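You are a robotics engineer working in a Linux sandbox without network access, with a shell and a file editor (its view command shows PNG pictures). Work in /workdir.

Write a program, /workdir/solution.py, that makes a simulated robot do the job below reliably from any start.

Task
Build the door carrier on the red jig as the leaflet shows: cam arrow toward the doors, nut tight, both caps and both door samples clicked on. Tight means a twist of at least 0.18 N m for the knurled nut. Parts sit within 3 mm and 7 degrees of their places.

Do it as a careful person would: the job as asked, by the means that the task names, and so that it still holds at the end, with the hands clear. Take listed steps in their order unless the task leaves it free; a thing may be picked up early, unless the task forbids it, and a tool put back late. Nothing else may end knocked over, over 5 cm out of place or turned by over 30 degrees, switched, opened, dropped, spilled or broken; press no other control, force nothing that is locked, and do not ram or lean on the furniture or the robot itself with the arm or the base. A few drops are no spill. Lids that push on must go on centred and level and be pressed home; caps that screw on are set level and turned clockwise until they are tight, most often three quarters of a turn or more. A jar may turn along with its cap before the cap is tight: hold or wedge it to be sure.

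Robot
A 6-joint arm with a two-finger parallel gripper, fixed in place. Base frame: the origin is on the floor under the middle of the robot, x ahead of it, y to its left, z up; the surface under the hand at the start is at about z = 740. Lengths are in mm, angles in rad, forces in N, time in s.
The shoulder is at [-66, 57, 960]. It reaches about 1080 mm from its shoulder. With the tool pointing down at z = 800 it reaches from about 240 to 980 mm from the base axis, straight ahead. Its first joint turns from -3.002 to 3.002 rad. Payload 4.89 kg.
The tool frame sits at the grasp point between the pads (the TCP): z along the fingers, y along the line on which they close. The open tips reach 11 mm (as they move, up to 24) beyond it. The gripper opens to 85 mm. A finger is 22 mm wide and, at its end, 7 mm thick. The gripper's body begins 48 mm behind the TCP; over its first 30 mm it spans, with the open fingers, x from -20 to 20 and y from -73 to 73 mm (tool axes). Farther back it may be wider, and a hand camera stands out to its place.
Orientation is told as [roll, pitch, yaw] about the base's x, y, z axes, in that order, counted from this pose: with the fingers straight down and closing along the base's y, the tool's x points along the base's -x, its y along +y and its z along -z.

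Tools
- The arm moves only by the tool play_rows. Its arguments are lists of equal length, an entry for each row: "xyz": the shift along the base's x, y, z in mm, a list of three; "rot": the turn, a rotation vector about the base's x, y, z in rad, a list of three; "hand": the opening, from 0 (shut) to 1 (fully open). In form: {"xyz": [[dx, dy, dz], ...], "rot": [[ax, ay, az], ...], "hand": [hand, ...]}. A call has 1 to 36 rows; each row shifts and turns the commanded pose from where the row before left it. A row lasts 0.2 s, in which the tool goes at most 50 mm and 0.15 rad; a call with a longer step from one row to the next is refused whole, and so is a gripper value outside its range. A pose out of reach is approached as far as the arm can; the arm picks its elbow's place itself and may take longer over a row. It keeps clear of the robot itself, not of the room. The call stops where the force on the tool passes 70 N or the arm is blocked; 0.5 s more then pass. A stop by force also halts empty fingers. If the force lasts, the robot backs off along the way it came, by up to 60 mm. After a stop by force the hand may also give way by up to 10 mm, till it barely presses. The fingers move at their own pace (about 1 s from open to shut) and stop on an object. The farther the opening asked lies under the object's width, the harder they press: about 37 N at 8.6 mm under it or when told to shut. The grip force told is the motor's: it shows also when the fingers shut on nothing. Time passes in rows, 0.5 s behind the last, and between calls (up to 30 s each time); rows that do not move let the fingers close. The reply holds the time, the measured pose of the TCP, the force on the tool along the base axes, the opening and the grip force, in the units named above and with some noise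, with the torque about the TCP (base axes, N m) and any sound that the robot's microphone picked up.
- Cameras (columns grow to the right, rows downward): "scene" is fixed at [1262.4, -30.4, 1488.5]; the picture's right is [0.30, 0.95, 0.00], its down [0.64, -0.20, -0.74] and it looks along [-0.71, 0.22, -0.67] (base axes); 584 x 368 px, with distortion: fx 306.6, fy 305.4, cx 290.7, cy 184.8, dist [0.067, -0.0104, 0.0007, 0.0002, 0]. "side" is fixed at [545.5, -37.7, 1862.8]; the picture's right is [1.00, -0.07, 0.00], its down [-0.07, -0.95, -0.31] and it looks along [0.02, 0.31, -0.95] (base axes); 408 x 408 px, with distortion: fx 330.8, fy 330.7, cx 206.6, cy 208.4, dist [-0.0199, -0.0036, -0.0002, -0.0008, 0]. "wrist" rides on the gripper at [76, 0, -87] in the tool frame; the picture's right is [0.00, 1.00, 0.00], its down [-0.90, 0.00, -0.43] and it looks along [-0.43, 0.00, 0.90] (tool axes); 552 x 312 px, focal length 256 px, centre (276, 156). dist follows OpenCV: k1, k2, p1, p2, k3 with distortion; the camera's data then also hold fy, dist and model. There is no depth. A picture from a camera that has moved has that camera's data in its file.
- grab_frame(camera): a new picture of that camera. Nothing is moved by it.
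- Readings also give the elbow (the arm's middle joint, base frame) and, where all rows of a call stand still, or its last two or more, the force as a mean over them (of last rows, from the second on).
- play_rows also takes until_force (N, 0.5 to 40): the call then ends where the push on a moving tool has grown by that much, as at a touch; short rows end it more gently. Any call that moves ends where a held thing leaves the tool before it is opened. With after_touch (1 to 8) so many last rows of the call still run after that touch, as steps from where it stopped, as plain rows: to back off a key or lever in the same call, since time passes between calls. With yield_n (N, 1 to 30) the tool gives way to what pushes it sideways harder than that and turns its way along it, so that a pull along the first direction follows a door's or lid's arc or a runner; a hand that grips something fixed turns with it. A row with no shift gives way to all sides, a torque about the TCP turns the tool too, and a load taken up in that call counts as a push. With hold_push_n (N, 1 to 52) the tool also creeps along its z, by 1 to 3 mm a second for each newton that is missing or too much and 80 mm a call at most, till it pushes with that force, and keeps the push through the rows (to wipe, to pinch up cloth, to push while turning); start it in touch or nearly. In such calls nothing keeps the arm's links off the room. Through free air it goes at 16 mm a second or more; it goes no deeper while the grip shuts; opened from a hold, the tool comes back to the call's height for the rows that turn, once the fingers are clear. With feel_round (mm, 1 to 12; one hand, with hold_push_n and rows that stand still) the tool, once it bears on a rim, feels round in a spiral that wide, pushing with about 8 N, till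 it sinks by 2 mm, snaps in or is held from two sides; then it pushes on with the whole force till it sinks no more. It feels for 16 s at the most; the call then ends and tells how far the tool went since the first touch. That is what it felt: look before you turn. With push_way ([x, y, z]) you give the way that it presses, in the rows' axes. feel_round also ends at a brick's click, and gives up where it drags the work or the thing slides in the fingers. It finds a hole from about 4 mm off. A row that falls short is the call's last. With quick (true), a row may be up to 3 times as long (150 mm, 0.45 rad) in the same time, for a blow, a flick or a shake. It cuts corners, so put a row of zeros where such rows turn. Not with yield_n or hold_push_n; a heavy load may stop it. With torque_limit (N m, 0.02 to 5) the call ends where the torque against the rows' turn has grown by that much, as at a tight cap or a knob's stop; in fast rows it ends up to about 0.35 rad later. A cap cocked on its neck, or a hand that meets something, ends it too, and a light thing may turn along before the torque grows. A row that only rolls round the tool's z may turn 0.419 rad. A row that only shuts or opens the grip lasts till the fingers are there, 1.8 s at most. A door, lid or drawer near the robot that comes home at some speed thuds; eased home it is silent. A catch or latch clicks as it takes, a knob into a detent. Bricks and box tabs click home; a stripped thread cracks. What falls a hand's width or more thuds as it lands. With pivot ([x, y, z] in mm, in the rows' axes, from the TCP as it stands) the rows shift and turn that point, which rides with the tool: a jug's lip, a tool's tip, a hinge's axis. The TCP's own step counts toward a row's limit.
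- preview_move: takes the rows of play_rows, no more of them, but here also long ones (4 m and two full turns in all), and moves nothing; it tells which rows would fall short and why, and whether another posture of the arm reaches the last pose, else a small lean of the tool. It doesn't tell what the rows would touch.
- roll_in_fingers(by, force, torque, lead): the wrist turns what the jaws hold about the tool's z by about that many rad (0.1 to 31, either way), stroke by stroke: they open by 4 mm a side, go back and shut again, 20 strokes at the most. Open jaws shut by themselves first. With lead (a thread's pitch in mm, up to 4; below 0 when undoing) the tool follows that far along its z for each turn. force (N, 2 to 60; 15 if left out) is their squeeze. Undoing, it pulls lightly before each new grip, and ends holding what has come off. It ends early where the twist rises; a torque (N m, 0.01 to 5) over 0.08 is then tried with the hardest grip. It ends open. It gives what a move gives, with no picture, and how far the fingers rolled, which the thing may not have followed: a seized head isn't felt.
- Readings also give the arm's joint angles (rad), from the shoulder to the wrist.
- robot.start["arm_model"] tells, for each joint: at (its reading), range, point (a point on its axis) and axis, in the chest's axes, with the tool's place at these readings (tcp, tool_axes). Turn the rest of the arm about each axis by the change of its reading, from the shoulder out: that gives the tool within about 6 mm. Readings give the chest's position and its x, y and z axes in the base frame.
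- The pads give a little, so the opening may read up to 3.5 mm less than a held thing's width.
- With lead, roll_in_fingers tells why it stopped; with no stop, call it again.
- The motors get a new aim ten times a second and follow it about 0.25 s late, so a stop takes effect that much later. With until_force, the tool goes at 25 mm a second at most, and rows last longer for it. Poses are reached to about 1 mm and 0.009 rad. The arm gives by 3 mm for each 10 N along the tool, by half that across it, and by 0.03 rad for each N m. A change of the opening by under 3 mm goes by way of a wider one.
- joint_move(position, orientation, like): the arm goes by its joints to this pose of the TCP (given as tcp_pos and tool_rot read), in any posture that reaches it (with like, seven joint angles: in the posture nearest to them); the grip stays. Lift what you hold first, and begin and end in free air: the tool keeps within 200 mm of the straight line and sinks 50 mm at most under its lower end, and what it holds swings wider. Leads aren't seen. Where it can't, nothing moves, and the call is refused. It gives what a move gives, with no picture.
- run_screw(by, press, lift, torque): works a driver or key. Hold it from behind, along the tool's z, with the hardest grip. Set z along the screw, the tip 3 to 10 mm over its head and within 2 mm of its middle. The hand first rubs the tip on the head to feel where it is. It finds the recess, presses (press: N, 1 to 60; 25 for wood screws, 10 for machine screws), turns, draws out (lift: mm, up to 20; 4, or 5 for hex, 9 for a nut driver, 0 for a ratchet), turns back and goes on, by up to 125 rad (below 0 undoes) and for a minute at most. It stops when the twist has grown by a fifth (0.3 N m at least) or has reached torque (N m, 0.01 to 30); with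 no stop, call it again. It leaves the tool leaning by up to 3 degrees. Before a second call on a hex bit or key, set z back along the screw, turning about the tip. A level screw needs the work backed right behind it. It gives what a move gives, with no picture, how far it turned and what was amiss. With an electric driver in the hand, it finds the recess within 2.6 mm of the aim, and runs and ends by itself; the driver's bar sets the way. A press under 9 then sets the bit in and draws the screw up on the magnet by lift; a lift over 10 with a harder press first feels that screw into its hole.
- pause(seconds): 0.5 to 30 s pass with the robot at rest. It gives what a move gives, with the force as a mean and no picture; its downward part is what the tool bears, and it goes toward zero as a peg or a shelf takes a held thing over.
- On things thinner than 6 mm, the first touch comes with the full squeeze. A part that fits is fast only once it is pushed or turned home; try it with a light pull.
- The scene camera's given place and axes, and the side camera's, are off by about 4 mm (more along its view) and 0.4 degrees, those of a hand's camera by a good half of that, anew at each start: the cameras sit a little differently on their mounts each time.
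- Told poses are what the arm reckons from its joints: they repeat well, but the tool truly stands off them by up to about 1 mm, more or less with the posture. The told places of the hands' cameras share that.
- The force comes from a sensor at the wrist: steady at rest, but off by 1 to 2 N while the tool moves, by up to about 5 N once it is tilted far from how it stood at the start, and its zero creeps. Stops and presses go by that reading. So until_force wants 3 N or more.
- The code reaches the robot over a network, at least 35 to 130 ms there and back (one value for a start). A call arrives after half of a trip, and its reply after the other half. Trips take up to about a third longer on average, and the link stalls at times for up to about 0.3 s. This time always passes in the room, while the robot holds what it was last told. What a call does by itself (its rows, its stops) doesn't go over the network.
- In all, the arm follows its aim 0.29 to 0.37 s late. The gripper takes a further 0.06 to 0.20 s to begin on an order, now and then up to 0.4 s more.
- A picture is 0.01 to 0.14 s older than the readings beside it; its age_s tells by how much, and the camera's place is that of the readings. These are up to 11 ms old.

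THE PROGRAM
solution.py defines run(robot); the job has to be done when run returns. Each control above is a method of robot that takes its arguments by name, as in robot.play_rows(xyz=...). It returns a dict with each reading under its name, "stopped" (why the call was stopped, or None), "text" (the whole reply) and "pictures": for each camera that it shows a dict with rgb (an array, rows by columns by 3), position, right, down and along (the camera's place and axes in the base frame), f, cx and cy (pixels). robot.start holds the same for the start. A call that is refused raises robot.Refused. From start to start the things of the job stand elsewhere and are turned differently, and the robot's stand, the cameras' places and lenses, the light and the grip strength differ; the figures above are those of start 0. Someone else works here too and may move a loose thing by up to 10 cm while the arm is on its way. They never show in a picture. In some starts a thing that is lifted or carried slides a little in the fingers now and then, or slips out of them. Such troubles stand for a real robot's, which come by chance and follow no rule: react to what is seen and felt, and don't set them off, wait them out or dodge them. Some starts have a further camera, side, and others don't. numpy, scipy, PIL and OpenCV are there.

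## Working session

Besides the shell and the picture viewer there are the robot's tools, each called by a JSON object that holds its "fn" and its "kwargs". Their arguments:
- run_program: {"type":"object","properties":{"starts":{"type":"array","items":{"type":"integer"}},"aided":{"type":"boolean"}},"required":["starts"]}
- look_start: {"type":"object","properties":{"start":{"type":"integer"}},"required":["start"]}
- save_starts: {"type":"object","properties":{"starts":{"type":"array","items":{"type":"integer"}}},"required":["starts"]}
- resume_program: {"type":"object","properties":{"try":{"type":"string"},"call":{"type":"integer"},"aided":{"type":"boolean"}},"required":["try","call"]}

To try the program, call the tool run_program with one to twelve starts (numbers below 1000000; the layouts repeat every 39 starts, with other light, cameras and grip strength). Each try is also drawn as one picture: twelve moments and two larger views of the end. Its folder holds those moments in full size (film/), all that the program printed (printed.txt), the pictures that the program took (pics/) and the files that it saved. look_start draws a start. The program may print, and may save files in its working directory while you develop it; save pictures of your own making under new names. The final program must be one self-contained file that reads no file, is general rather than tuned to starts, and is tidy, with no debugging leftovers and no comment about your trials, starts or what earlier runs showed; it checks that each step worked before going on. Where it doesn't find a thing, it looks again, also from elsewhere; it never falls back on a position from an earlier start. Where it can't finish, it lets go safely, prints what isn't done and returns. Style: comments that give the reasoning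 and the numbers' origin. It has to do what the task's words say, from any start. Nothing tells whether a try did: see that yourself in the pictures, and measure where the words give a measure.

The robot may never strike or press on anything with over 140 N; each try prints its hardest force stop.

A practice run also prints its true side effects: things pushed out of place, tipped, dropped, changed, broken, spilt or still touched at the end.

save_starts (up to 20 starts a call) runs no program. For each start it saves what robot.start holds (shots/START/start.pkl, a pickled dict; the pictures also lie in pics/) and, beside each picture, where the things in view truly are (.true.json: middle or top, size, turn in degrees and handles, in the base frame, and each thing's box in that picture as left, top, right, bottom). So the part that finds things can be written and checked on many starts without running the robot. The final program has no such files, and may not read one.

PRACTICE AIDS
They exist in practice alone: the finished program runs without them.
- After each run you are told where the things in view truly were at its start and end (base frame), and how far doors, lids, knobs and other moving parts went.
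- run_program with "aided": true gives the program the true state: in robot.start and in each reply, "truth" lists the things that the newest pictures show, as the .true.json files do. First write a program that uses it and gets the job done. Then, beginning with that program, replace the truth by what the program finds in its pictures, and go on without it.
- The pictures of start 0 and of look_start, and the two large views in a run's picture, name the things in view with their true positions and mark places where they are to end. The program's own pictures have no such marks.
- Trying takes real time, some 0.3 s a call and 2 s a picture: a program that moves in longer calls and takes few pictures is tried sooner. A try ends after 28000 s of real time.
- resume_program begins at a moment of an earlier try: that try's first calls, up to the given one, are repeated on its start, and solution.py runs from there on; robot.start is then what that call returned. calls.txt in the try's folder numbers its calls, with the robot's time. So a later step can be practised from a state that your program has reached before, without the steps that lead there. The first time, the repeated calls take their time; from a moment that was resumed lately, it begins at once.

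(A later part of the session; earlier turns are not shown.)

{"fn": "run_program", "kwargs": {"starts": [133,128,151,122]}}

```text
start 133: the program ran to its end; ended at 2413 s after 1081 calls; force stops 0; side effects: none; picture: runs/024_start133/film.png
truly, at the start (base frame, mm): carrier jig middle [838.0, 4.0, 809.0], turned 93.0 degrees; carrier arm middle [719.0, 240.0, 791.0], turned 178.0 degrees; damper middle [592.0, 113.0, 749.0], turned -19.0 degrees; pivot bush middle [801.0, 508.0, 744.0], turned -104.0 degrees; left door holder middle [657.0, 397.0, 765.0], turned 88.0 degrees; carrier arm middle [746.0, -230.0, 791.0], turned 179.0 degrees; damper middle [623.0, -163.0, 749.0], turned 49.0 degrees; pivot bush middle [793.0, -478.0, 744.0], turned 132.0 degrees; right door holder middle [677.0, -383.0, 765.0], turned 89.0 degrees; cam middle [1021.0, 396.0, 746.0], turned -131.0 degrees; pivot cap middle [718.0, 471.0, 747.0], turned 0.0 degrees; door sample middle [855.0, 368.0, 802.0], turned 178.0 degrees; pivot cap middle [649.0, -316.0, 759.0], turned 106.0 degrees; door sample middle [876.0, -364.0, 802.0], turned -1.0 degrees; knurled nut middle [776.0, -284.0, 759.0], turned -157.0 degrees
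truly, at the end (base frame, mm): carrier jig middle [752.0, -16.0, 809.0], turned 92.0 degrees; carrier arm middle [793.0, 78.0, 847.0], turned 47.0 degrees; damper middle [657.0, 21.0, 849.0], turned 92.0 degrees; pivot bush middle [801.0, 508.0, 744.0], turned -104.0 degrees; left door holder middle [657.0, 397.0, 765.0], turned 88.0 degrees; carrier arm middle [799.0, -108.0, 847.0], turned -43.0 degrees; damper middle [659.0, -59.0, 849.0], turned -88.0 degrees; pivot bush middle [793.0, -478.0, 744.0], turned 132.0 degrees; right door holder middle [677.0, -383.0, 765.0], turned 89.0 degrees; cam middle [1021.0, 396.0, 746.0], turned -131.0 degrees; pivot cap middle [718.0, 471.0, 747.0], turned 0.0 degrees; door sample middle [791.0, 297.0, 802.0], turned -150.0 degrees; pivot cap middle [649.0, -316.0, 759.0], turned 106.0 degrees; door sample middle [876.0, -364.0, 802.0], turned -1.0 degrees; knurled nut middle [776.0, -284.0, 759.0], turned -157.0 degrees; parts board middle [758.0, 319.0, 762.0], turned -92.0 degrees
right arm: on
left arm: on
right damper: on
left damper: on
cam: no grip takes the cam to its seat
cam: no grip takes the cam to its seat
cam: no grip takes the cam to its seat
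cam: no grip takes the cam to its seat
cam: no grip takes the cam to its seat
cam: no grip takes the cam to its seat
cam: no grip takes the cam to its seat
cam: no grip takes the cam to its seat
Giving up: the cam did not work out in 8 attempts. Not done: cam, nut, right bush, left bush, right holder, left holder, right cap, left cap, right door, left door.

start 128: the program ran to its end; ended at 1142 s after 407 calls; force stops 0; side effects: none; picture: runs/024_start128/film.png
truly, at the start (base frame, mm): carrier jig middle [568.0, 572.0, 809.0], turned 131.0 degrees; carrier arm middle [285.0, 656.0, 791.0], turned -133.0 degrees; damper middle [324.0, 568.0, 749.0], turned -42.0 degrees; pivot bush middle [370.0, 921.0, 744.0], turned -123.0 degrees; left door holder middle [126.0, 713.0, 765.0], turned 137.0 degrees; carrier arm middle [649.0, 324.0, 791.0], turned -135.0 degrees; damper middle [763.0, 118.0, 749.0], turned -108.0 degrees; pivot bush middle [406.0, 497.0, 744.0], turned 120.0 degrees; right door holder middle [711.0, 167.0, 765.0], turned 135.0 degrees; cam middle [412.0, 792.0, 758.0], turned 112.0 degrees; pivot cap middle [143.0, 638.0, 759.0], turned -34.0 degrees; door sample middle [278.0, 843.0, 802.0], turned -133.0 degrees; pivot cap middle [776.0, 194.0, 759.0], turned 139.0 degrees; door sample middle [836.0, 324.0, 802.0], turned 45.0 degrees; knurled nut middle [805.0, 492.0, 747.0], turned 31.0 degrees
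truly, at the end (base frame, mm): carrier jig middle [512.0, 524.0, 809.0], turned 131.0 degrees; carrier arm middle [484.0, 624.0, 847.0], turned 86.0 degrees; damper middle [415.0, 492.0, 849.0], turned 131.0 degrees; pivot bush middle [697.0, 475.0, 835.0], turned 100.0 degrees; left door holder middle [692.0, 497.0, 852.0], turned 176.0 degrees; carrier arm middle [607.0, 482.0, 847.0], turned -4.0 degrees; damper middle [467.0, 433.0, 849.0], turned -49.0 degrees; pivot bush middle [490.0, 713.0, 835.0], turned 125.0 degrees; right door holder middle [511.0, 706.0, 852.0], turned 87.0 degrees; cam middle [480.0, 496.0, 859.0], turned 131.0 degrees; pivot cap middle [490.0, 714.0, 874.0], turned -128.0 degrees; door sample middle [568.0, 709.0, 814.0], turned 87.0 degrees; pivot cap middle [697.0, 475.0, 874.0], turned 53.0 degrees; door sample middle [703.0, 553.0, 814.0], turned 176.0 degrees; knurled nut middle [475.0, 492.0, 872.0], turned -31.0 degrees; parts board middle [732.0, 293.0, 762.0], turned -45.0 degrees
right arm: on
left arm: on
right damper: on
left damper: on
cam: on
nut: on
right bush: on
left bush: on
right holder: on
left holder: on
right cap: on
left cap: on
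right door: on
left door: on
The door carrier is built.

start 151: the program ran to its end; ended at 1119 s after 417 calls; force stops 0; side effects: none; picture: runs/024_start151/film.png
truly, at the start (base frame, mm): carrier jig middle [744.0, 542.0, 809.0], turned 137.0 degrees; carrier arm middle [489.0, 657.0, 791.0], turned -143.0 degrees; damper middle [340.0, 544.0, 749.0], turned -62.0 degrees; pivot bush middle [605.0, 696.0, 752.0], turned 99.0 degrees; left door holder middle [342.0, 738.0, 765.0], turned 127.0 degrees; carrier arm middle [824.0, 297.0, 791.0], turned -135.0 degrees; damper middle [586.0, 299.0, 749.0], turned -69.0 degrees; pivot bush middle [922.0, 215.0, 756.0], turned 139.0 degrees; right door holder middle [885.0, 140.0, 765.0], turned 135.0 degrees; cam middle [646.0, 832.0, 752.0], turned -53.0 degrees; pivot cap middle [272.0, 623.0, 747.0], turned -153.0 degrees; door sample middle [513.0, 842.0, 802.0], turned -143.0 degrees; pivot cap middle [839.0, 46.0, 747.0], turned -23.0 degrees; door sample middle [1011.0, 295.0, 802.0], turned 45.0 degrees; knurled nut middle [939.0, 85.0, 747.0], turned 170.0 degrees; parts board middle [469.0, 742.0, 762.0], turned -53.0 degrees
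truly, at the end (base frame, mm): carrier jig middle [671.0, 440.0, 809.0], turned 139.0 degrees; carrier arm middle [630.0, 534.0, 847.0], turned 94.0 degrees; damper middle [580.0, 395.0, 849.0], turned 139.0 degrees; pivot bush middle [861.0, 416.0, 835.0], turned -161.0 degrees; left door holder middle [853.0, 437.0, 852.0], turned -175.0 degrees; carrier arm middle [771.0, 411.0, 847.0], turned 4.0 degrees; damper middle [639.0, 343.0, 849.0], turned -41.0 degrees; pivot bush middle [624.0, 624.0, 835.0], turned -171.0 degrees; right door holder middle [645.0, 619.0, 852.0], turned 92.0 degrees; cam middle [643.0, 407.0, 859.0], turned 139.0 degrees; pivot cap middle [624.0, 624.0, 874.0], turned 77.0 degrees; door sample middle [854.0, 494.0, 814.0], turned -175.0 degrees; pivot cap middle [861.0, 416.0, 874.0], turned -145.0 degrees; door sample middle [702.0, 628.0, 814.0], turned 92.0 degrees; knurled nut middle [639.0, 402.0, 872.0], turned 35.0 degrees; parts board middle [906.0, 266.0, 762.0], turned -45.0 degrees
right arm: on
left arm: on
right damper: on
left damper: on
cam: on
nut: on
right bush: on
left bush: on
right holder: on
left holder: on
right cap: on
left cap: on
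right door: on
left door: on
The door carrier is built.

start 122: the program ran to its end; ended at 1035 s after 385 calls; force stops 0; side effects: none; picture: runs/024_start122/film.png
truly, at the start (base frame, mm): carrier jig middle [459.0, 378.0, 809.0], turned -122.0 degrees; carrier arm middle [275.0, 557.0, 791.0], turned -135.0 degrees; damper middle [103.0, 720.0, 749.0], turned -57.0 degrees; pivot bush middle [259.0, 442.0, 744.0], turned -73.0 degrees; left door holder middle [118.0, 619.0, 765.0], turned 135.0 degrees; carrier arm middle [612.0, 234.0, 791.0], turned -136.0 degrees; damper middle [832.0, 109.0, 749.0], turned -66.0 degrees; pivot bush middle [600.0, 22.0, 744.0], turned 46.0 degrees; right door holder middle [671.0, 76.0, 765.0], turned 134.0 degrees; cam middle [417.0, 806.0, 746.0], turned 161.0 degrees; pivot cap middle [407.0, 586.0, 747.0], turned -26.0 degrees; door sample middle [274.0, 744.0, 802.0], turned -135.0 degrees; pivot cap middle [716.0, 340.0, 759.0], turned -26.0 degrees; door sample middle [799.0, 230.0, 802.0], turned 44.0 degrees; knurled nut middle [776.0, 35.0, 747.0], turned 114.0 degrees; parts board middle [244.0, 640.0, 762.0], turned -45.0 degrees
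truly, at the end (base frame, mm): carrier jig middle [491.0, 358.0, 809.0], turned -122.0 degrees; carrier arm middle [504.0, 460.0, 847.0], turned 103.0 degrees; damper middle [592.0, 342.0, 849.0], turned 58.0 degrees; pivot bush middle [484.0, 548.0, 835.0], turned 104.0 degrees; left door holder middle [465.0, 538.0, 852.0], turned -78.0 degrees; carrier arm middle [404.0, 303.0, 847.0], turned -167.0 degrees; damper middle [550.0, 275.0, 849.0], turned -122.0 degrees; pivot bush middle [317.0, 282.0, 835.0], turned 178.0 degrees; right door holder middle [318.0, 304.0, 852.0], turned -166.0 degrees; cam middle [527.0, 335.0, 859.0], turned -122.0 degrees; pivot cap middle [484.0, 548.0, 874.0], turned 99.0 degrees; door sample middle [408.0, 532.0, 814.0], turned -78.0 degrees; pivot cap middle [316.0, 282.0, 874.0], turned 84.0 degrees; door sample middle [298.0, 358.0, 814.0], turned -166.0 degrees; knurled nut middle [533.0, 332.0, 872.0], turned -124.0 degrees; parts board middle [694.0, 202.0, 762.0], turned -46.0 degrees
truly, parts that move: brown mailer front wall turns from 90 (shut) to 0 (open) degrees: 0 at the start, 0 to 0 on the way, 0 at the end
right arm: on
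left arm: on
right damper: on
left damper: on
cam: on
nut: on
right bush: on
left bush: on
right holder: on
left holder: the left holder slipped out of the fingers
left holder: on
right cap: on
left cap: on
right door: on
left door: on
The door carrier is built.
```

```bash
cd /workdir; ls runs/024_start133; cat src/g_grasp.py
```

```text
calls.txt
film
film.png
pics
printed.txt
solution.py


# ======================================================================================
# Choosing how to hold a part
# ======================================================================================

def holder_handles(side):
    return [(Y, 44.8, [(28, -6.5 * side, 14), (40, -6.5 * side, 14), (16, -6.5 * side, 14)], 0),
            (Z, 27.0, [(25, 0, 13.5), (25, -8 * side, 13.5), (25, 8 * side, 13.5)], 0)]


# Opposite faces to grip: closing axis, width, points between them (the best first), and a
# cost for a poorer hold. A door goes on held by its panel, as fingers on its block or tongue would
# meet the holder before the click; those and its knob serve to stand it up after a fall.
# A damper's highest point serves where it lies against a board's edge.
HANDLES = {
    "arm": [(Y, 36.0, [(90, 0, -8.5), (64, 0, 0.7), (125, 0, -15.7), (150, 0, -15.7), (36, 0, 6.2), (10, 0, 6.2)], 0),
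            (unit(np.array([22, 0, 62.2])), 11.8, [(90, 0, -8.5), (90, 10, -8.5), (90, -10, -8.5)], 0)],
    "left holder": holder_handles(-1),
    "right holder": holder_handles(1),
    "door": [(Y, 22.4, [(25.5, -6.6, 88), (-25.5, -6.6, 88)], 0), (X, 25.0, [(0, 15, 86.5)], 1),
             (X, 20.5, [(0, 36, 86.5)], 1.5), (Z, 15.0, [(0, 36, 86.5)], 2), (X, 20.0, [(0, -32.5, 43)], 4),
             (Y, 17.8, [(47, -8.9, 88), (-47, -8.9, 88), (48, -8.9, 50), (-48, -8.9, 50), (0, -8.9, 12)], 0)],
    "damper": [(Y, 14.0, [(0, 0, 13), (0, 0, 9), (12, 0, 13), (-12, 0, 13), (0, 0, 15.4)], 0),
               (Z, 18.0, [(0, 0, 9)], 0), (X, 50.0, [(0, 3.5, 13.5), (0, -3.5, 13.5), (0, 0, 15.4)], 0.5)],
    "cam": [(flat(0, 0, 0, rad(turn))[:3, 1], 56.0, [(0, 0, 6), (0, 0, 8)], 0) for turn in (0, 18, -18, 36.5, -36.5)]
           + [(Z, 12.0, [(-18, 0, 6), (0, 18, 6), (0, -18, 6)], 0), (X, 69.2, [(6.6, 0, 6), (6.6, 0, 8)], 2)],
    "nut": [(Y, 33.0, [(0, 0, 7.5), (0, 0, 10)], 0)],
    "bush": [(Y, 26.0, [(0, 0, 4), (0, 0, 5.3)], 0)],
    "cap": [(Y, 20.0, [(0, 0, 7), (0, 0, 9.5)], 0)],
}
MOST_LEAN = rad(65)  # of the tool; any more and the wrist meets the table
SEAT_LEAN = rad(47)  # and this at a seat, where other parts stand round about
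STAND_OFF = 45.0  # mm back along the fingers, where the hand looks once more
PUSH_GAP, PUSH_OPENING = 7.0, 55.0  # where the fingers come down to push the jig; they fit between its arms
PUSH_MOST = 105  # mm; a door and the way it goes in take no more


class Grasp:
    """The tool's pose G in the part's frame. `depth`: how far the tips reach past the point."""

    def __init__(self, kind, R, width, point, depth, offset=0.0, cost=0.0):
        self.kind, self.width, self.point = kind, width, point
        self.G = pose(point + R @ (offset, 0, depth - tip_reach(width)), R)
        outline = ((0, 0), (10, 0), (16.5, 6))  # of a finger's tip and shoulder: outward from the pad, back from the end
        self.fingers = apply(self.G, [(x, side * (width / 2 + y), tip_reach(width) - up)
                                      for x in (-11, 0, 11) for y, up in outline for side in SIDES])
        self.cost = cost + 2.5 / depth + (offset / 9) ** 2

    def clear(self):
        """Whether the hand gets there and shuts without meeting the rest of the part."""
        shape = SHAPES[self.kind]
        x, y, z = apply(inv(self.G), np.r_[shape.skin, shape.points]).T
        x, y = np.abs(x), np.abs(y)  # the hand may come either way round
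        return not any(((x < max(-low[0], high[0]) + 1) & (y > low[1]) & (y < high[1] + 1) & (z < high[2] + 1)).any()
                       for low, high in hand_boxes(self.width + 12, self.width + 1.6))


@functools.lru_cache(None)
def grasps(kind, step):
    """For each way of turning the tool round the part, the grasps with that turn, best first."""
    groups = []
    for closing, width, points, cost in HANDLES[kind]:
        first = unit(np.cross(closing, np.cross(closing, Z if abs(closing[2]) < 0.9 else Y)))
        for angle, sign in itertools.product(rad(np.arange(0, 360, step)), (1, -1)):
            approach = apply(pose(turn=closing * angle), first)
            R = np.array([np.cross(sign * closing, approach), sign * closing, approach]).T
            groups.append(sorted((Grasp(kind, R, width, np.array(point, float), depth, offset, cost + 0.4 * rank)
                                  for rank, point in enumerate(points) for depth in (2, 2.7, 3.5, 5, 8, 10)
                                  for offset in (0, 4, -4, 8, -8)), key=lambda g: g.cost))
    return groups


def lean_of(T):
    return np.arccos(np.clip(-T[2, 2], -1, 1))


def gap_between(shape, T, other):
    """About how far a shape at T is from another thing; below zero they overlap."""
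    points = np.r_[shape.corners, shape.skin[::3]]
    return -other.shape.depth_inside(apply(inv(other.T) @ T, points)).max()


def spins(kind, T, step=15):
    return [T @ flat(0, 0, 0, a) for a in rad(np.arange(0, 360 if kind in ROUND else 1, step))]


def comes_to_rest(kind, up):
    """Which direction of a part points up in the end, if it is let go with `up` pointing up."""
    return rolled_down(kind, tuple(np.round(up, 3)))


@functools.lru_cache(None)
def rolled_down(kind, up):
    shape, up = SHAPES[kind], unit(np.array(up))
    for _ in range(60):
        near = np.r_[[up], apply(pose(turn=turn_between(Z, up)), unit(ring(circle(0.05, n=12), 1)))]
        heights = ((shape.centre - shape.corners) @ near.T).max(0)
        if heights.min() > heights[0] - 0.05:
            break
        up = near[heights.argmin()]
    return up


def is_rest(kind, up):
    if kind in ROUND:
        return any(abs(np.arcsin(rest[2, 2]) - np.arcsin(abs(up[2]) if kind in TWO_FACED else up[2])) < 0.14
                   for rest in rests(kind))
    return any(rest[2, :3] @ up > 0.98 for rest in rests(kind))


def tipping(kind, G):
    """(cost, the tool's turn) at which to let go of a part, so that it comes to lie as upright as can be.

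    The tool leans best about its line of closing. Leaning across it, one finger ends under the part.
    """
    shape, options = SHAPES[kind], []
    for axis, lean in itertools.product((Y, X), rad(np.arange(-52.5, 53, 7.5))):
        tool = pose(turn=axis * lean) @ pose(turn=DOWN)
        up = (G @ inv(tool))[:3, 2]
        end = comes_to_rest(kind, up)
        fall = turn_between(end, up)
        farther = apply(pose(turn=unit(fall) * rad(10)), up)  # it must still get there from 10 degrees farther off
        if is_rest(kind, end) and (np.linalg.norm(fall) < rad(8) or comes_to_rest(kind, farther) @ end > 0.95):
            left = np.arccos(np.clip(abs(end[2]) if kind in TWO_FACED else end[2], -1, 1))
            sinks = np.subtract(*((shape.centre - shape.corners) @ np.c_[up, end]).max(0))  # mm, of its centre
            cost = 6 * max(left - 0.2, 0) + 2.5 * max(1, sinks / 6) * fall @ fall + (2 + 2 * axis[0]) * lean ** 2
            options.append((cost, tool))
    return min(options, key=lambda o: o[0], default=(None, pose(turn=DOWN)))


class Visit:
    """How the hand gets to a pose and away: how wide it opens, and the shift back into free air."""

    def __init__(self, cost, T, opening, back):
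        self.cost, self.T, self.opening, self.back = cost, T, opening, back
        self.spin = np.eye(4)  # at a seat, how a round part is turned in it


Plan = collections.namedtuple("Plan", "cost thing grasp pick place")
Spot = collections.namedtuple("Spot", "at heights")  # a point on a level face, and the map of what stands round it


class Planner:
    """Chooses the grasp for a part, so that it suits both where it lies and where it is to go."""

    def __init__(self, hand):
        self.hand, self.world, self.kinematics = hand, hand.world, hand.kinematics

    def visit(self, thing, T, width, margins):
        """The best Visit to the tool pose T, opening by one of the margins on each side, or None."""
        def gap(shift, enough):
            return self.world.clearance(shifted(T, shift), boxes, [thing], enough)

        back, best, reaches = -T[:3, 2], None, self.kinematics.reaches
        if not reaches(T, 2):
            return None
        for k, margin in enumerate(margins):
            opening = min(width + 2 * margin, FULL_OPENING)
            boxes = hand_boxes(opening, width)
            if best and best.cost < 0.5 * k or gap(0 * Z, 1) < 0.5:
                continue
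            beside = min(gap(shift + 4 * Z, 4) for shift in (0 * Z, 15 * back, 30 * back))
            for far in (STAND_OFF, 110) if beside > 0.5 else ():
                if (reaches(shifted(T, far * back), 2) and reaches(shifted(T, far * back + 25 * Z))
                        and min(gap(far * back + up * Z, 4) for up in (0, 40, 90)) > 3):
                    cost = 0.5 * k + 0.5 * (4 - beside) + (far > STAND_OFF)
                    if not best or cost < best.cost:
                        best = Visit(cost, T, opening, far * back)
                    break
        return best

    def choose(self, thing, turns, place, thorough=False):
        """The cheapest Plan, or None. If a quick search finds none, a thorough one follows.

        turns(G): the cost of ending with the tool turned so in the part's frame, None if it can't.
        place(grasp): the Visit at the far end, or None.
        """
        step, most_turns, most_tries = (7.5, 1600, 12) if thorough else (15, 260, 4)
        margins = (6.5, 3.5, 2.5)[:2 + thorough]
        floor = max(thing.shape.lowest(thing.T), self.world.table)
        now = self.kinematics.lean_and_spin(self.hand.aim)[3]
        options, placed = [], {}
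        around = [t for t in self.world.things if t is not thing and gap_between(thing.shape, thing.T, t) < 40]

        def fitting(T, group):
            """Those grasps whose fingers keep off the ground and the neighbours."""
            points = apply(T, np.concatenate([grasp.fingers for grasp in group]))
            free = points[:, 2] > floor + 1
            for other in around:
                free[free] = other.shape.depth_inside(apply(inv(other.T), points[free])) < -0.5
            return itertools.compress(group, free.reshape(len(group), -1).all(1))

        for group in grasps(thing.kind, step):
            ends = [(T, T @ group[0].G) for T in spins(thing.kind, thing.T, step)]
            ends = [(T, A) for T, A in ends
                    if lean_of(A) < MOST_LEAN and self.kinematics.reaches(A, -8 - thing.shape.radius / 2)]
            far_cost = turns(group[0].G) if ends else None
            for T, A in ends if far_cost is not None else ():
                cost = far_cost + 2.2 * lean_of(A) ** 2 + 0.08 * abs(self.kinematics.lean_and_spin(A)[3] - now)
                cost += 3 * any(np.linalg.norm(rotvec(A @ inv(B))) < rad(20) for B in thing.shunned)
                options.append((cost, T, group))
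        best = None
        for cost, T, group in sorted(options, key=lambda o: o[0])[:most_turns]:
            if best and cost + group[0].cost > best.cost:
                continue
            tried, hopeless = 0, []
            for grasp in fitting(T, group):
                A = T @ grasp.G
                if tried == most_tries or best and cost + grasp.cost > best.cost:
                    break
                if (placed.get(grasp, True) is None or tuple(grasp.point) in hopeless or not grasp.clear
                        or not self.kinematics.reaches(A, 2)):
                    continue
                gap = self.world.clearance(A, hand_boxes(grasp.width + 2 * margins[-1], grasp.width), [thing], 1)
                if gap < -10:  # more than another depth or offset would gain
                    hopeless.append(tuple(grasp.point))
                if gap > 0.5 and grasp not in placed:
                    placed[grasp] = place(grasp)
                tried += placed.get(grasp, True) is not None
                pick = gap > 0.5 and placed[grasp] and self.visit(thing, A, grasp.width, margins)
                if pick and (not best or cost + grasp.cost + pick.cost + placed[grasp].cost < best.cost):
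                    best = Plan(cost + grasp.cost + pick.cost + placed[grasp].cost, thing, grasp, pick, placed[grasp])
        return best if best or thorough else self.choose(thing, turns, place, True)

    def seat_visit(self, thing, step, G, width):
        """The best Visit that puts the part, held as G says, into its seat."""
        best = None
        ways = [(S, S @ G) for S in spins(thing.kind, step.seat(), 22.5)]
        ways = [(S, B, 0.1 * abs(self.kinematics.solve(B)[2])) for S, B in ways
                if self.kinematics.reaches(shifted(B, -step.way() * (step.entry + 22)))]
        for S, B, cost in sorted(ways, key=lambda w: w[2]):
            visit = self.visit(thing, B, width, (4, 2.5)) if not best or cost < best.cost else None
            if visit and (not best or visit.cost + cost < best.cost):
                best, visit.cost, visit.spin = visit, visit.cost + cost, inv(step.seat()) @ S
        return best

    def direct(self, thing, step):
        """A grasp that takes the part straight to its seat."""
        def turns(G):
            lean, seats = lean_of(G), spins(thing.kind, step.seat(), 45)
            reached = lean < SEAT_LEAN and any(self.kinematics.reaches(S @ G, -8) for S in seats)
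            return 4 * lean ** 2 if reached else None

        def place(grasp):
            if grasp.fingers[:, 2].min() >= step.floor:
                return self.seat_visit(thing, step, grasp.G, grasp.width)
        return self.choose(thing, turns, place)

    def free_spots(self, thing, due=False):
        """Other places on the table and the boards, roomy, in easy reach and off the edges, the best first.

        A part that is due does not stay there, so at need it may lie where later parts will stand.
        """
        world, spots = self.world, []
        for reserved in [world.reserved] + [()] * due:
            heights = world.heights([8], [thing], reserved)[0] + 1e3 * (world.top <= 0)
            faces = [(np.abs(heights - level) < 0.5).astype(np.uint8) for level in (world.table, world.table + SLAB)]
            room = world.CELL * sum(cv2.distanceTransform(face, cv2.DIST_L2, 5) for face in faces)
            xy = world.CORNER + world.CELL * np.argwhere(room > min(thing.shape.radius + 8, 45))
            out, away = level_distance(xy, self.kinematics.foot), level_distance(xy, thing.middle)
            cells, plenty = world.cells(xy), thing.shape.radius + 85
            rating = (np.minimum(room[cells], plenty) + 0.6 * np.minimum(world.top[cells], plenty)
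                      + 0.3 * np.minimum(world.room[cells], 170) - 0.05 * away - 40 * (away < 50)
                      - np.maximum(np.abs(out - 600) - 170, 0))
            rating[out > FARTHEST] = -np.inf
            for _ in range(7):
                for spot in spots:
                    rating[level_distance(xy, spot.at) < 70] = -np.inf
                if np.isfinite(rating).any():
                    best = xy[rating.argmax()]
                    spots.append(Spot(np.r_[best, heights[world.cells(best)]], heights))
        return spots

    def has_room(self, shape, T, spot):
        """Whether a part at T is clear of what stands round the spot, and borne where it is low."""
        points = apply(T, shape.skin[::3])
        under = spot.heights[self.world.cells(points)]
        return (under < points[:, 2] + 0.5).all() and (under[points[:, 2] < spot.at[2] + 6] > spot.at[2] - 0.5).all()

    def lies_handy(self, thing, T):
        """Whether a part that lies at T, should that be on its side, can be gripped from its own top."""
        top, lean = T[:3, 2], np.clip(tilt_of(T) - rad(45), rad(45), MOST_LEAN)
        leaning = flat(*apply(T, thing.shape.centre), np.arctan2(-top[1], -top[0])) @ pose(turn=-Y * lean)
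        tools = [leaning @ pose(Z * (thing.shape.radius / 2 + 28), DOWN) @ flat(0, 0, 0, spin) for spin in (0, np.pi)]
        return abs(top[2]) > 0.8 or any(
            self.kinematics.reaches(A, 25) and self.world.clearance(A, hand_boxes(60), [thing], 4) > 3 for A in tools)

    def table_visit(self, thing, G, width, tool, spots):
        """The best Visit that lays the part, held as G says, on a free spot, with the tool leaning as given."""
        best, shape, half = None, thing.shape, width / 2 + 12.5  # to the outside of a finger that has let go
        held, tips = tool @ inv(G), ring(rect(-11, 11, -half, half), tip_reach(width))
        fallen = pose(turn=turn_between(held[:3, :3] @ comes_to_rest(thing.kind, held[2, :3]), Z)) @ held
        for k, spot in enumerate(spots):
            for yaw in rad(np.arange(0, 360, 30)):
                T, end = (shape.lying(flat(0, 0, 0, yaw) @ R, *spot.at) for R in (held, fallen))
                lacking = spot.at[2] + 1 - apply(T @ G, tips)[:, 2].min()
                cost = 0.15 * k + 0.1 * abs(self.kinematics.solve(T @ G)[2]) + 0.3 * max(lacking, 0)
                if (lacking < 4 and (not best or cost < best.cost)
                        and self.has_room(shape, T, spot) and self.has_room(shape, end, spot)):
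                    visit = self.visit(thing, shifted(T @ G, Z * max(lacking, 0)), width, (5,))
                    cost += 3 * (visit is None or not self.lies_handy(thing, end))
                    if visit and (not best or visit.cost + cost < best.cost):
                        best, visit.cost = visit, visit.cost + cost
            if best and best.cost < 0.15 * k + 0.6:
                break
        return best

    def by_way_of_table(self, thing, due):
        """A grasp that lays the part down elsewhere, more upright than it is if it isn't."""
        spots = self.free_spots(thing, due)
        best_tipping = functools.lru_cache(None)(lambda R: tipping(thing.kind, pose(turn=np.reshape(R, (3, 3)))))

        def place(grasp):
            return self.table_visit(thing, grasp.G, grasp.width, best_tipping(tuple(grasp.G[:3, :3].flat))[1], spots)
        return self.choose(thing, lambda G: best_tipping(tuple(G[:3, :3].flat))[0], place)

    def way_out(self, back):
        """The shortest shift after which the hand can lift its load straight up; at need it backs out."""
        world, hand, thing = self.world, self.hand, self.hand.held
        gaps = {t: gap_between(thing.shape, thing.T, t) for t in world.things if t is not thing}

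        def free(shift):
            """The load keeps 3 mm clear, or about as clear as it lies."""
            T = shifted(hand.T, shift)
            return world.clearance(T, hand_boxes(hand.opening), [thing], 1) > 0.5 and all(
                gap_between(thing.shape, T @ hand.grip, t) > min(3, gap - 1.5) for t, gap in gaps.items() if gap < 120)

        for shift in [0 * Z, back, *np.concatenate([ring(circle(distance, n=12), 0) for distance in (15, 30, 50, 75)])]:
            way = [4 * Z + k * shift for k in (0.3, 0.6, 1) if shift.any()]
            way += [shift + up * Z for up in range(15, 130, 8)]
            if self.kinematics.reaches(shifted(hand.T, shift), -2) and all(map(free, way)):
                return shift
        return back

    def pick_cost(self, thing, among):
        """How hard the part would be to pick up at all, if only these other things stood about."""
        present, self.world.things = self.world.things, among
        plan = self.choose(thing, lambda G: 0.0, lambda grasp: Visit(0.0, None, None, None))
        self.world.things = present
        return plan.cost if plan else np.inf

    def blockers(self, thing):
        """Loose neighbours without which the part could be picked up, the most hindering first."""
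        near = [t for t in self.world.loose()
                if t is not thing and gap_between(thing.shape, thing.T, t) < 2.5 * t.shape.radius + 30]
        costs = [self.pick_cost(thing, [t for t in self.world.things if t is not other]) for other in near]
        return [near[k] for k in np.argsort(costs) if costs[k] < np.inf]

    def walled_in(self, thing, steps, T):
        """Whether a loose part would be in the way, or hard to get at, by the time that it is due.

        T is where the jig will stand, `steps` are those still to do.
        """
        due = max(k for k, step in enumerate(steps) if step.kind == thing.kind)
        jig = self.world.all("jig")[0]
        future = [Thing("jig", T)] + [Thing(s.kind, T @ s.on_jig) for s in steps[:due] if s.kind != thing.kind]
        future += [Thing(t.kind, T @ inv(jig.T) @ t.T) for t in self.world.things if t.built]
        gap = min(gap_between(thing.shape, thing.T, t) for t in future)
        if gap > 100:
            return False
        left = [t for t in self.world.things if t.kind in (*BOARDS, "leaflet")]
        left += self.world.loose(*[s.kind for s in steps[due:]])
        cost = self.pick_cost(thing, left + future)
        return gap < 5 and T is not jig.T or cost > 3 and cost > 2 + min(self.pick_cost(thing, self.world.things), 1e3)

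    def crowding(self, steps, T):
        """How badly the parts at the arms' ends would lack room or reach, with the jig at T."""
        cost, large = 0.0, self.world.all("leaflet", *BOARDS)
        for step in steps:
            if np.linalg.norm(step.on_jig[:2, 3]) > 100:
                shape, S = SHAPES[step.kind], T @ step.on_jig
                start = S @ pose(-step.along * (step.entry + 6))
                cost += max(0, *[7 - gap_between(shape, at, t) for at in (S, start) for t in large])
                turns = sorted((group[0].G for group in grasps(step.kind, 15)), key=lean_of)
                shifts = 0 * Z, (start - S)[:3, 3] + 30 * Z
                lean = next((lean_of(G) for G in turns if lean_of(G) < SEAT_LEAN for spun in spins(step.kind, S, 45)
                             if all(self.kinematics.reaches(shifted(spun @ G, by), 4) for by in shifts)), np.pi)
                cost += 12 * max(lean - rad(16), 0)
        return cost

    def push(self, steps):
        """The shift of the jig that gives the steps room, if the first needs any, and the hand's pose for it.

        The fingers push side by side on the front edge of the jig's plate, either side of its
        centre of mass, so that it slides backward without turning.
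        """
        world, jig, boxes = self.world, self.world.all("jig")[0], hand_boxes(PUSH_OPENING)
        if self.crowding(steps[:1], jig.T) < 1:
            return None
        starts = []
        for lean, yaw in itertools.product(rad([0, -10, -20, 10]), rad([-90, 90])):
            A = pose(turn=X * lean) @ flat(0, 0, 0, yaw) @ pose(turn=DOWN)
            tips = apply(A, [(x, 0, tip_reach(PUSH_OPENING)) for x in (-11, 11)])
            A = jig.T @ shifted(A, (0, -75.2 - PUSH_GAP - tips[:, 1].max(), 88 - tips[:, 2].min()))
            if all(self.kinematics.reaches(B, 2) and world.clearance(B, boxes) > 1.5 for B in (A, shifted(A, 50 * Z))):
                starts.append(A)
        best, least = None, self.crowding(steps, jig.T) - 0.5
        for distance in range(15, PUSH_MOST + 1, 15) if starts else ():
            shift = distance * jig.T[:3, 1]
            T = shifted(jig.T, shift)
            if (min(gap_between(jig.shape, T, t) for t in world.all("leaflet", *BOARDS)) < 4
                    or world.top[world.cells(apply(T, jig.shape.solids[0][0]))].min() < 0):
                break
            cost = self.crowding(steps, T) + distance / 30
            if cost < least:
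                best, least = (shift, starts[0]), cost
        return best
```

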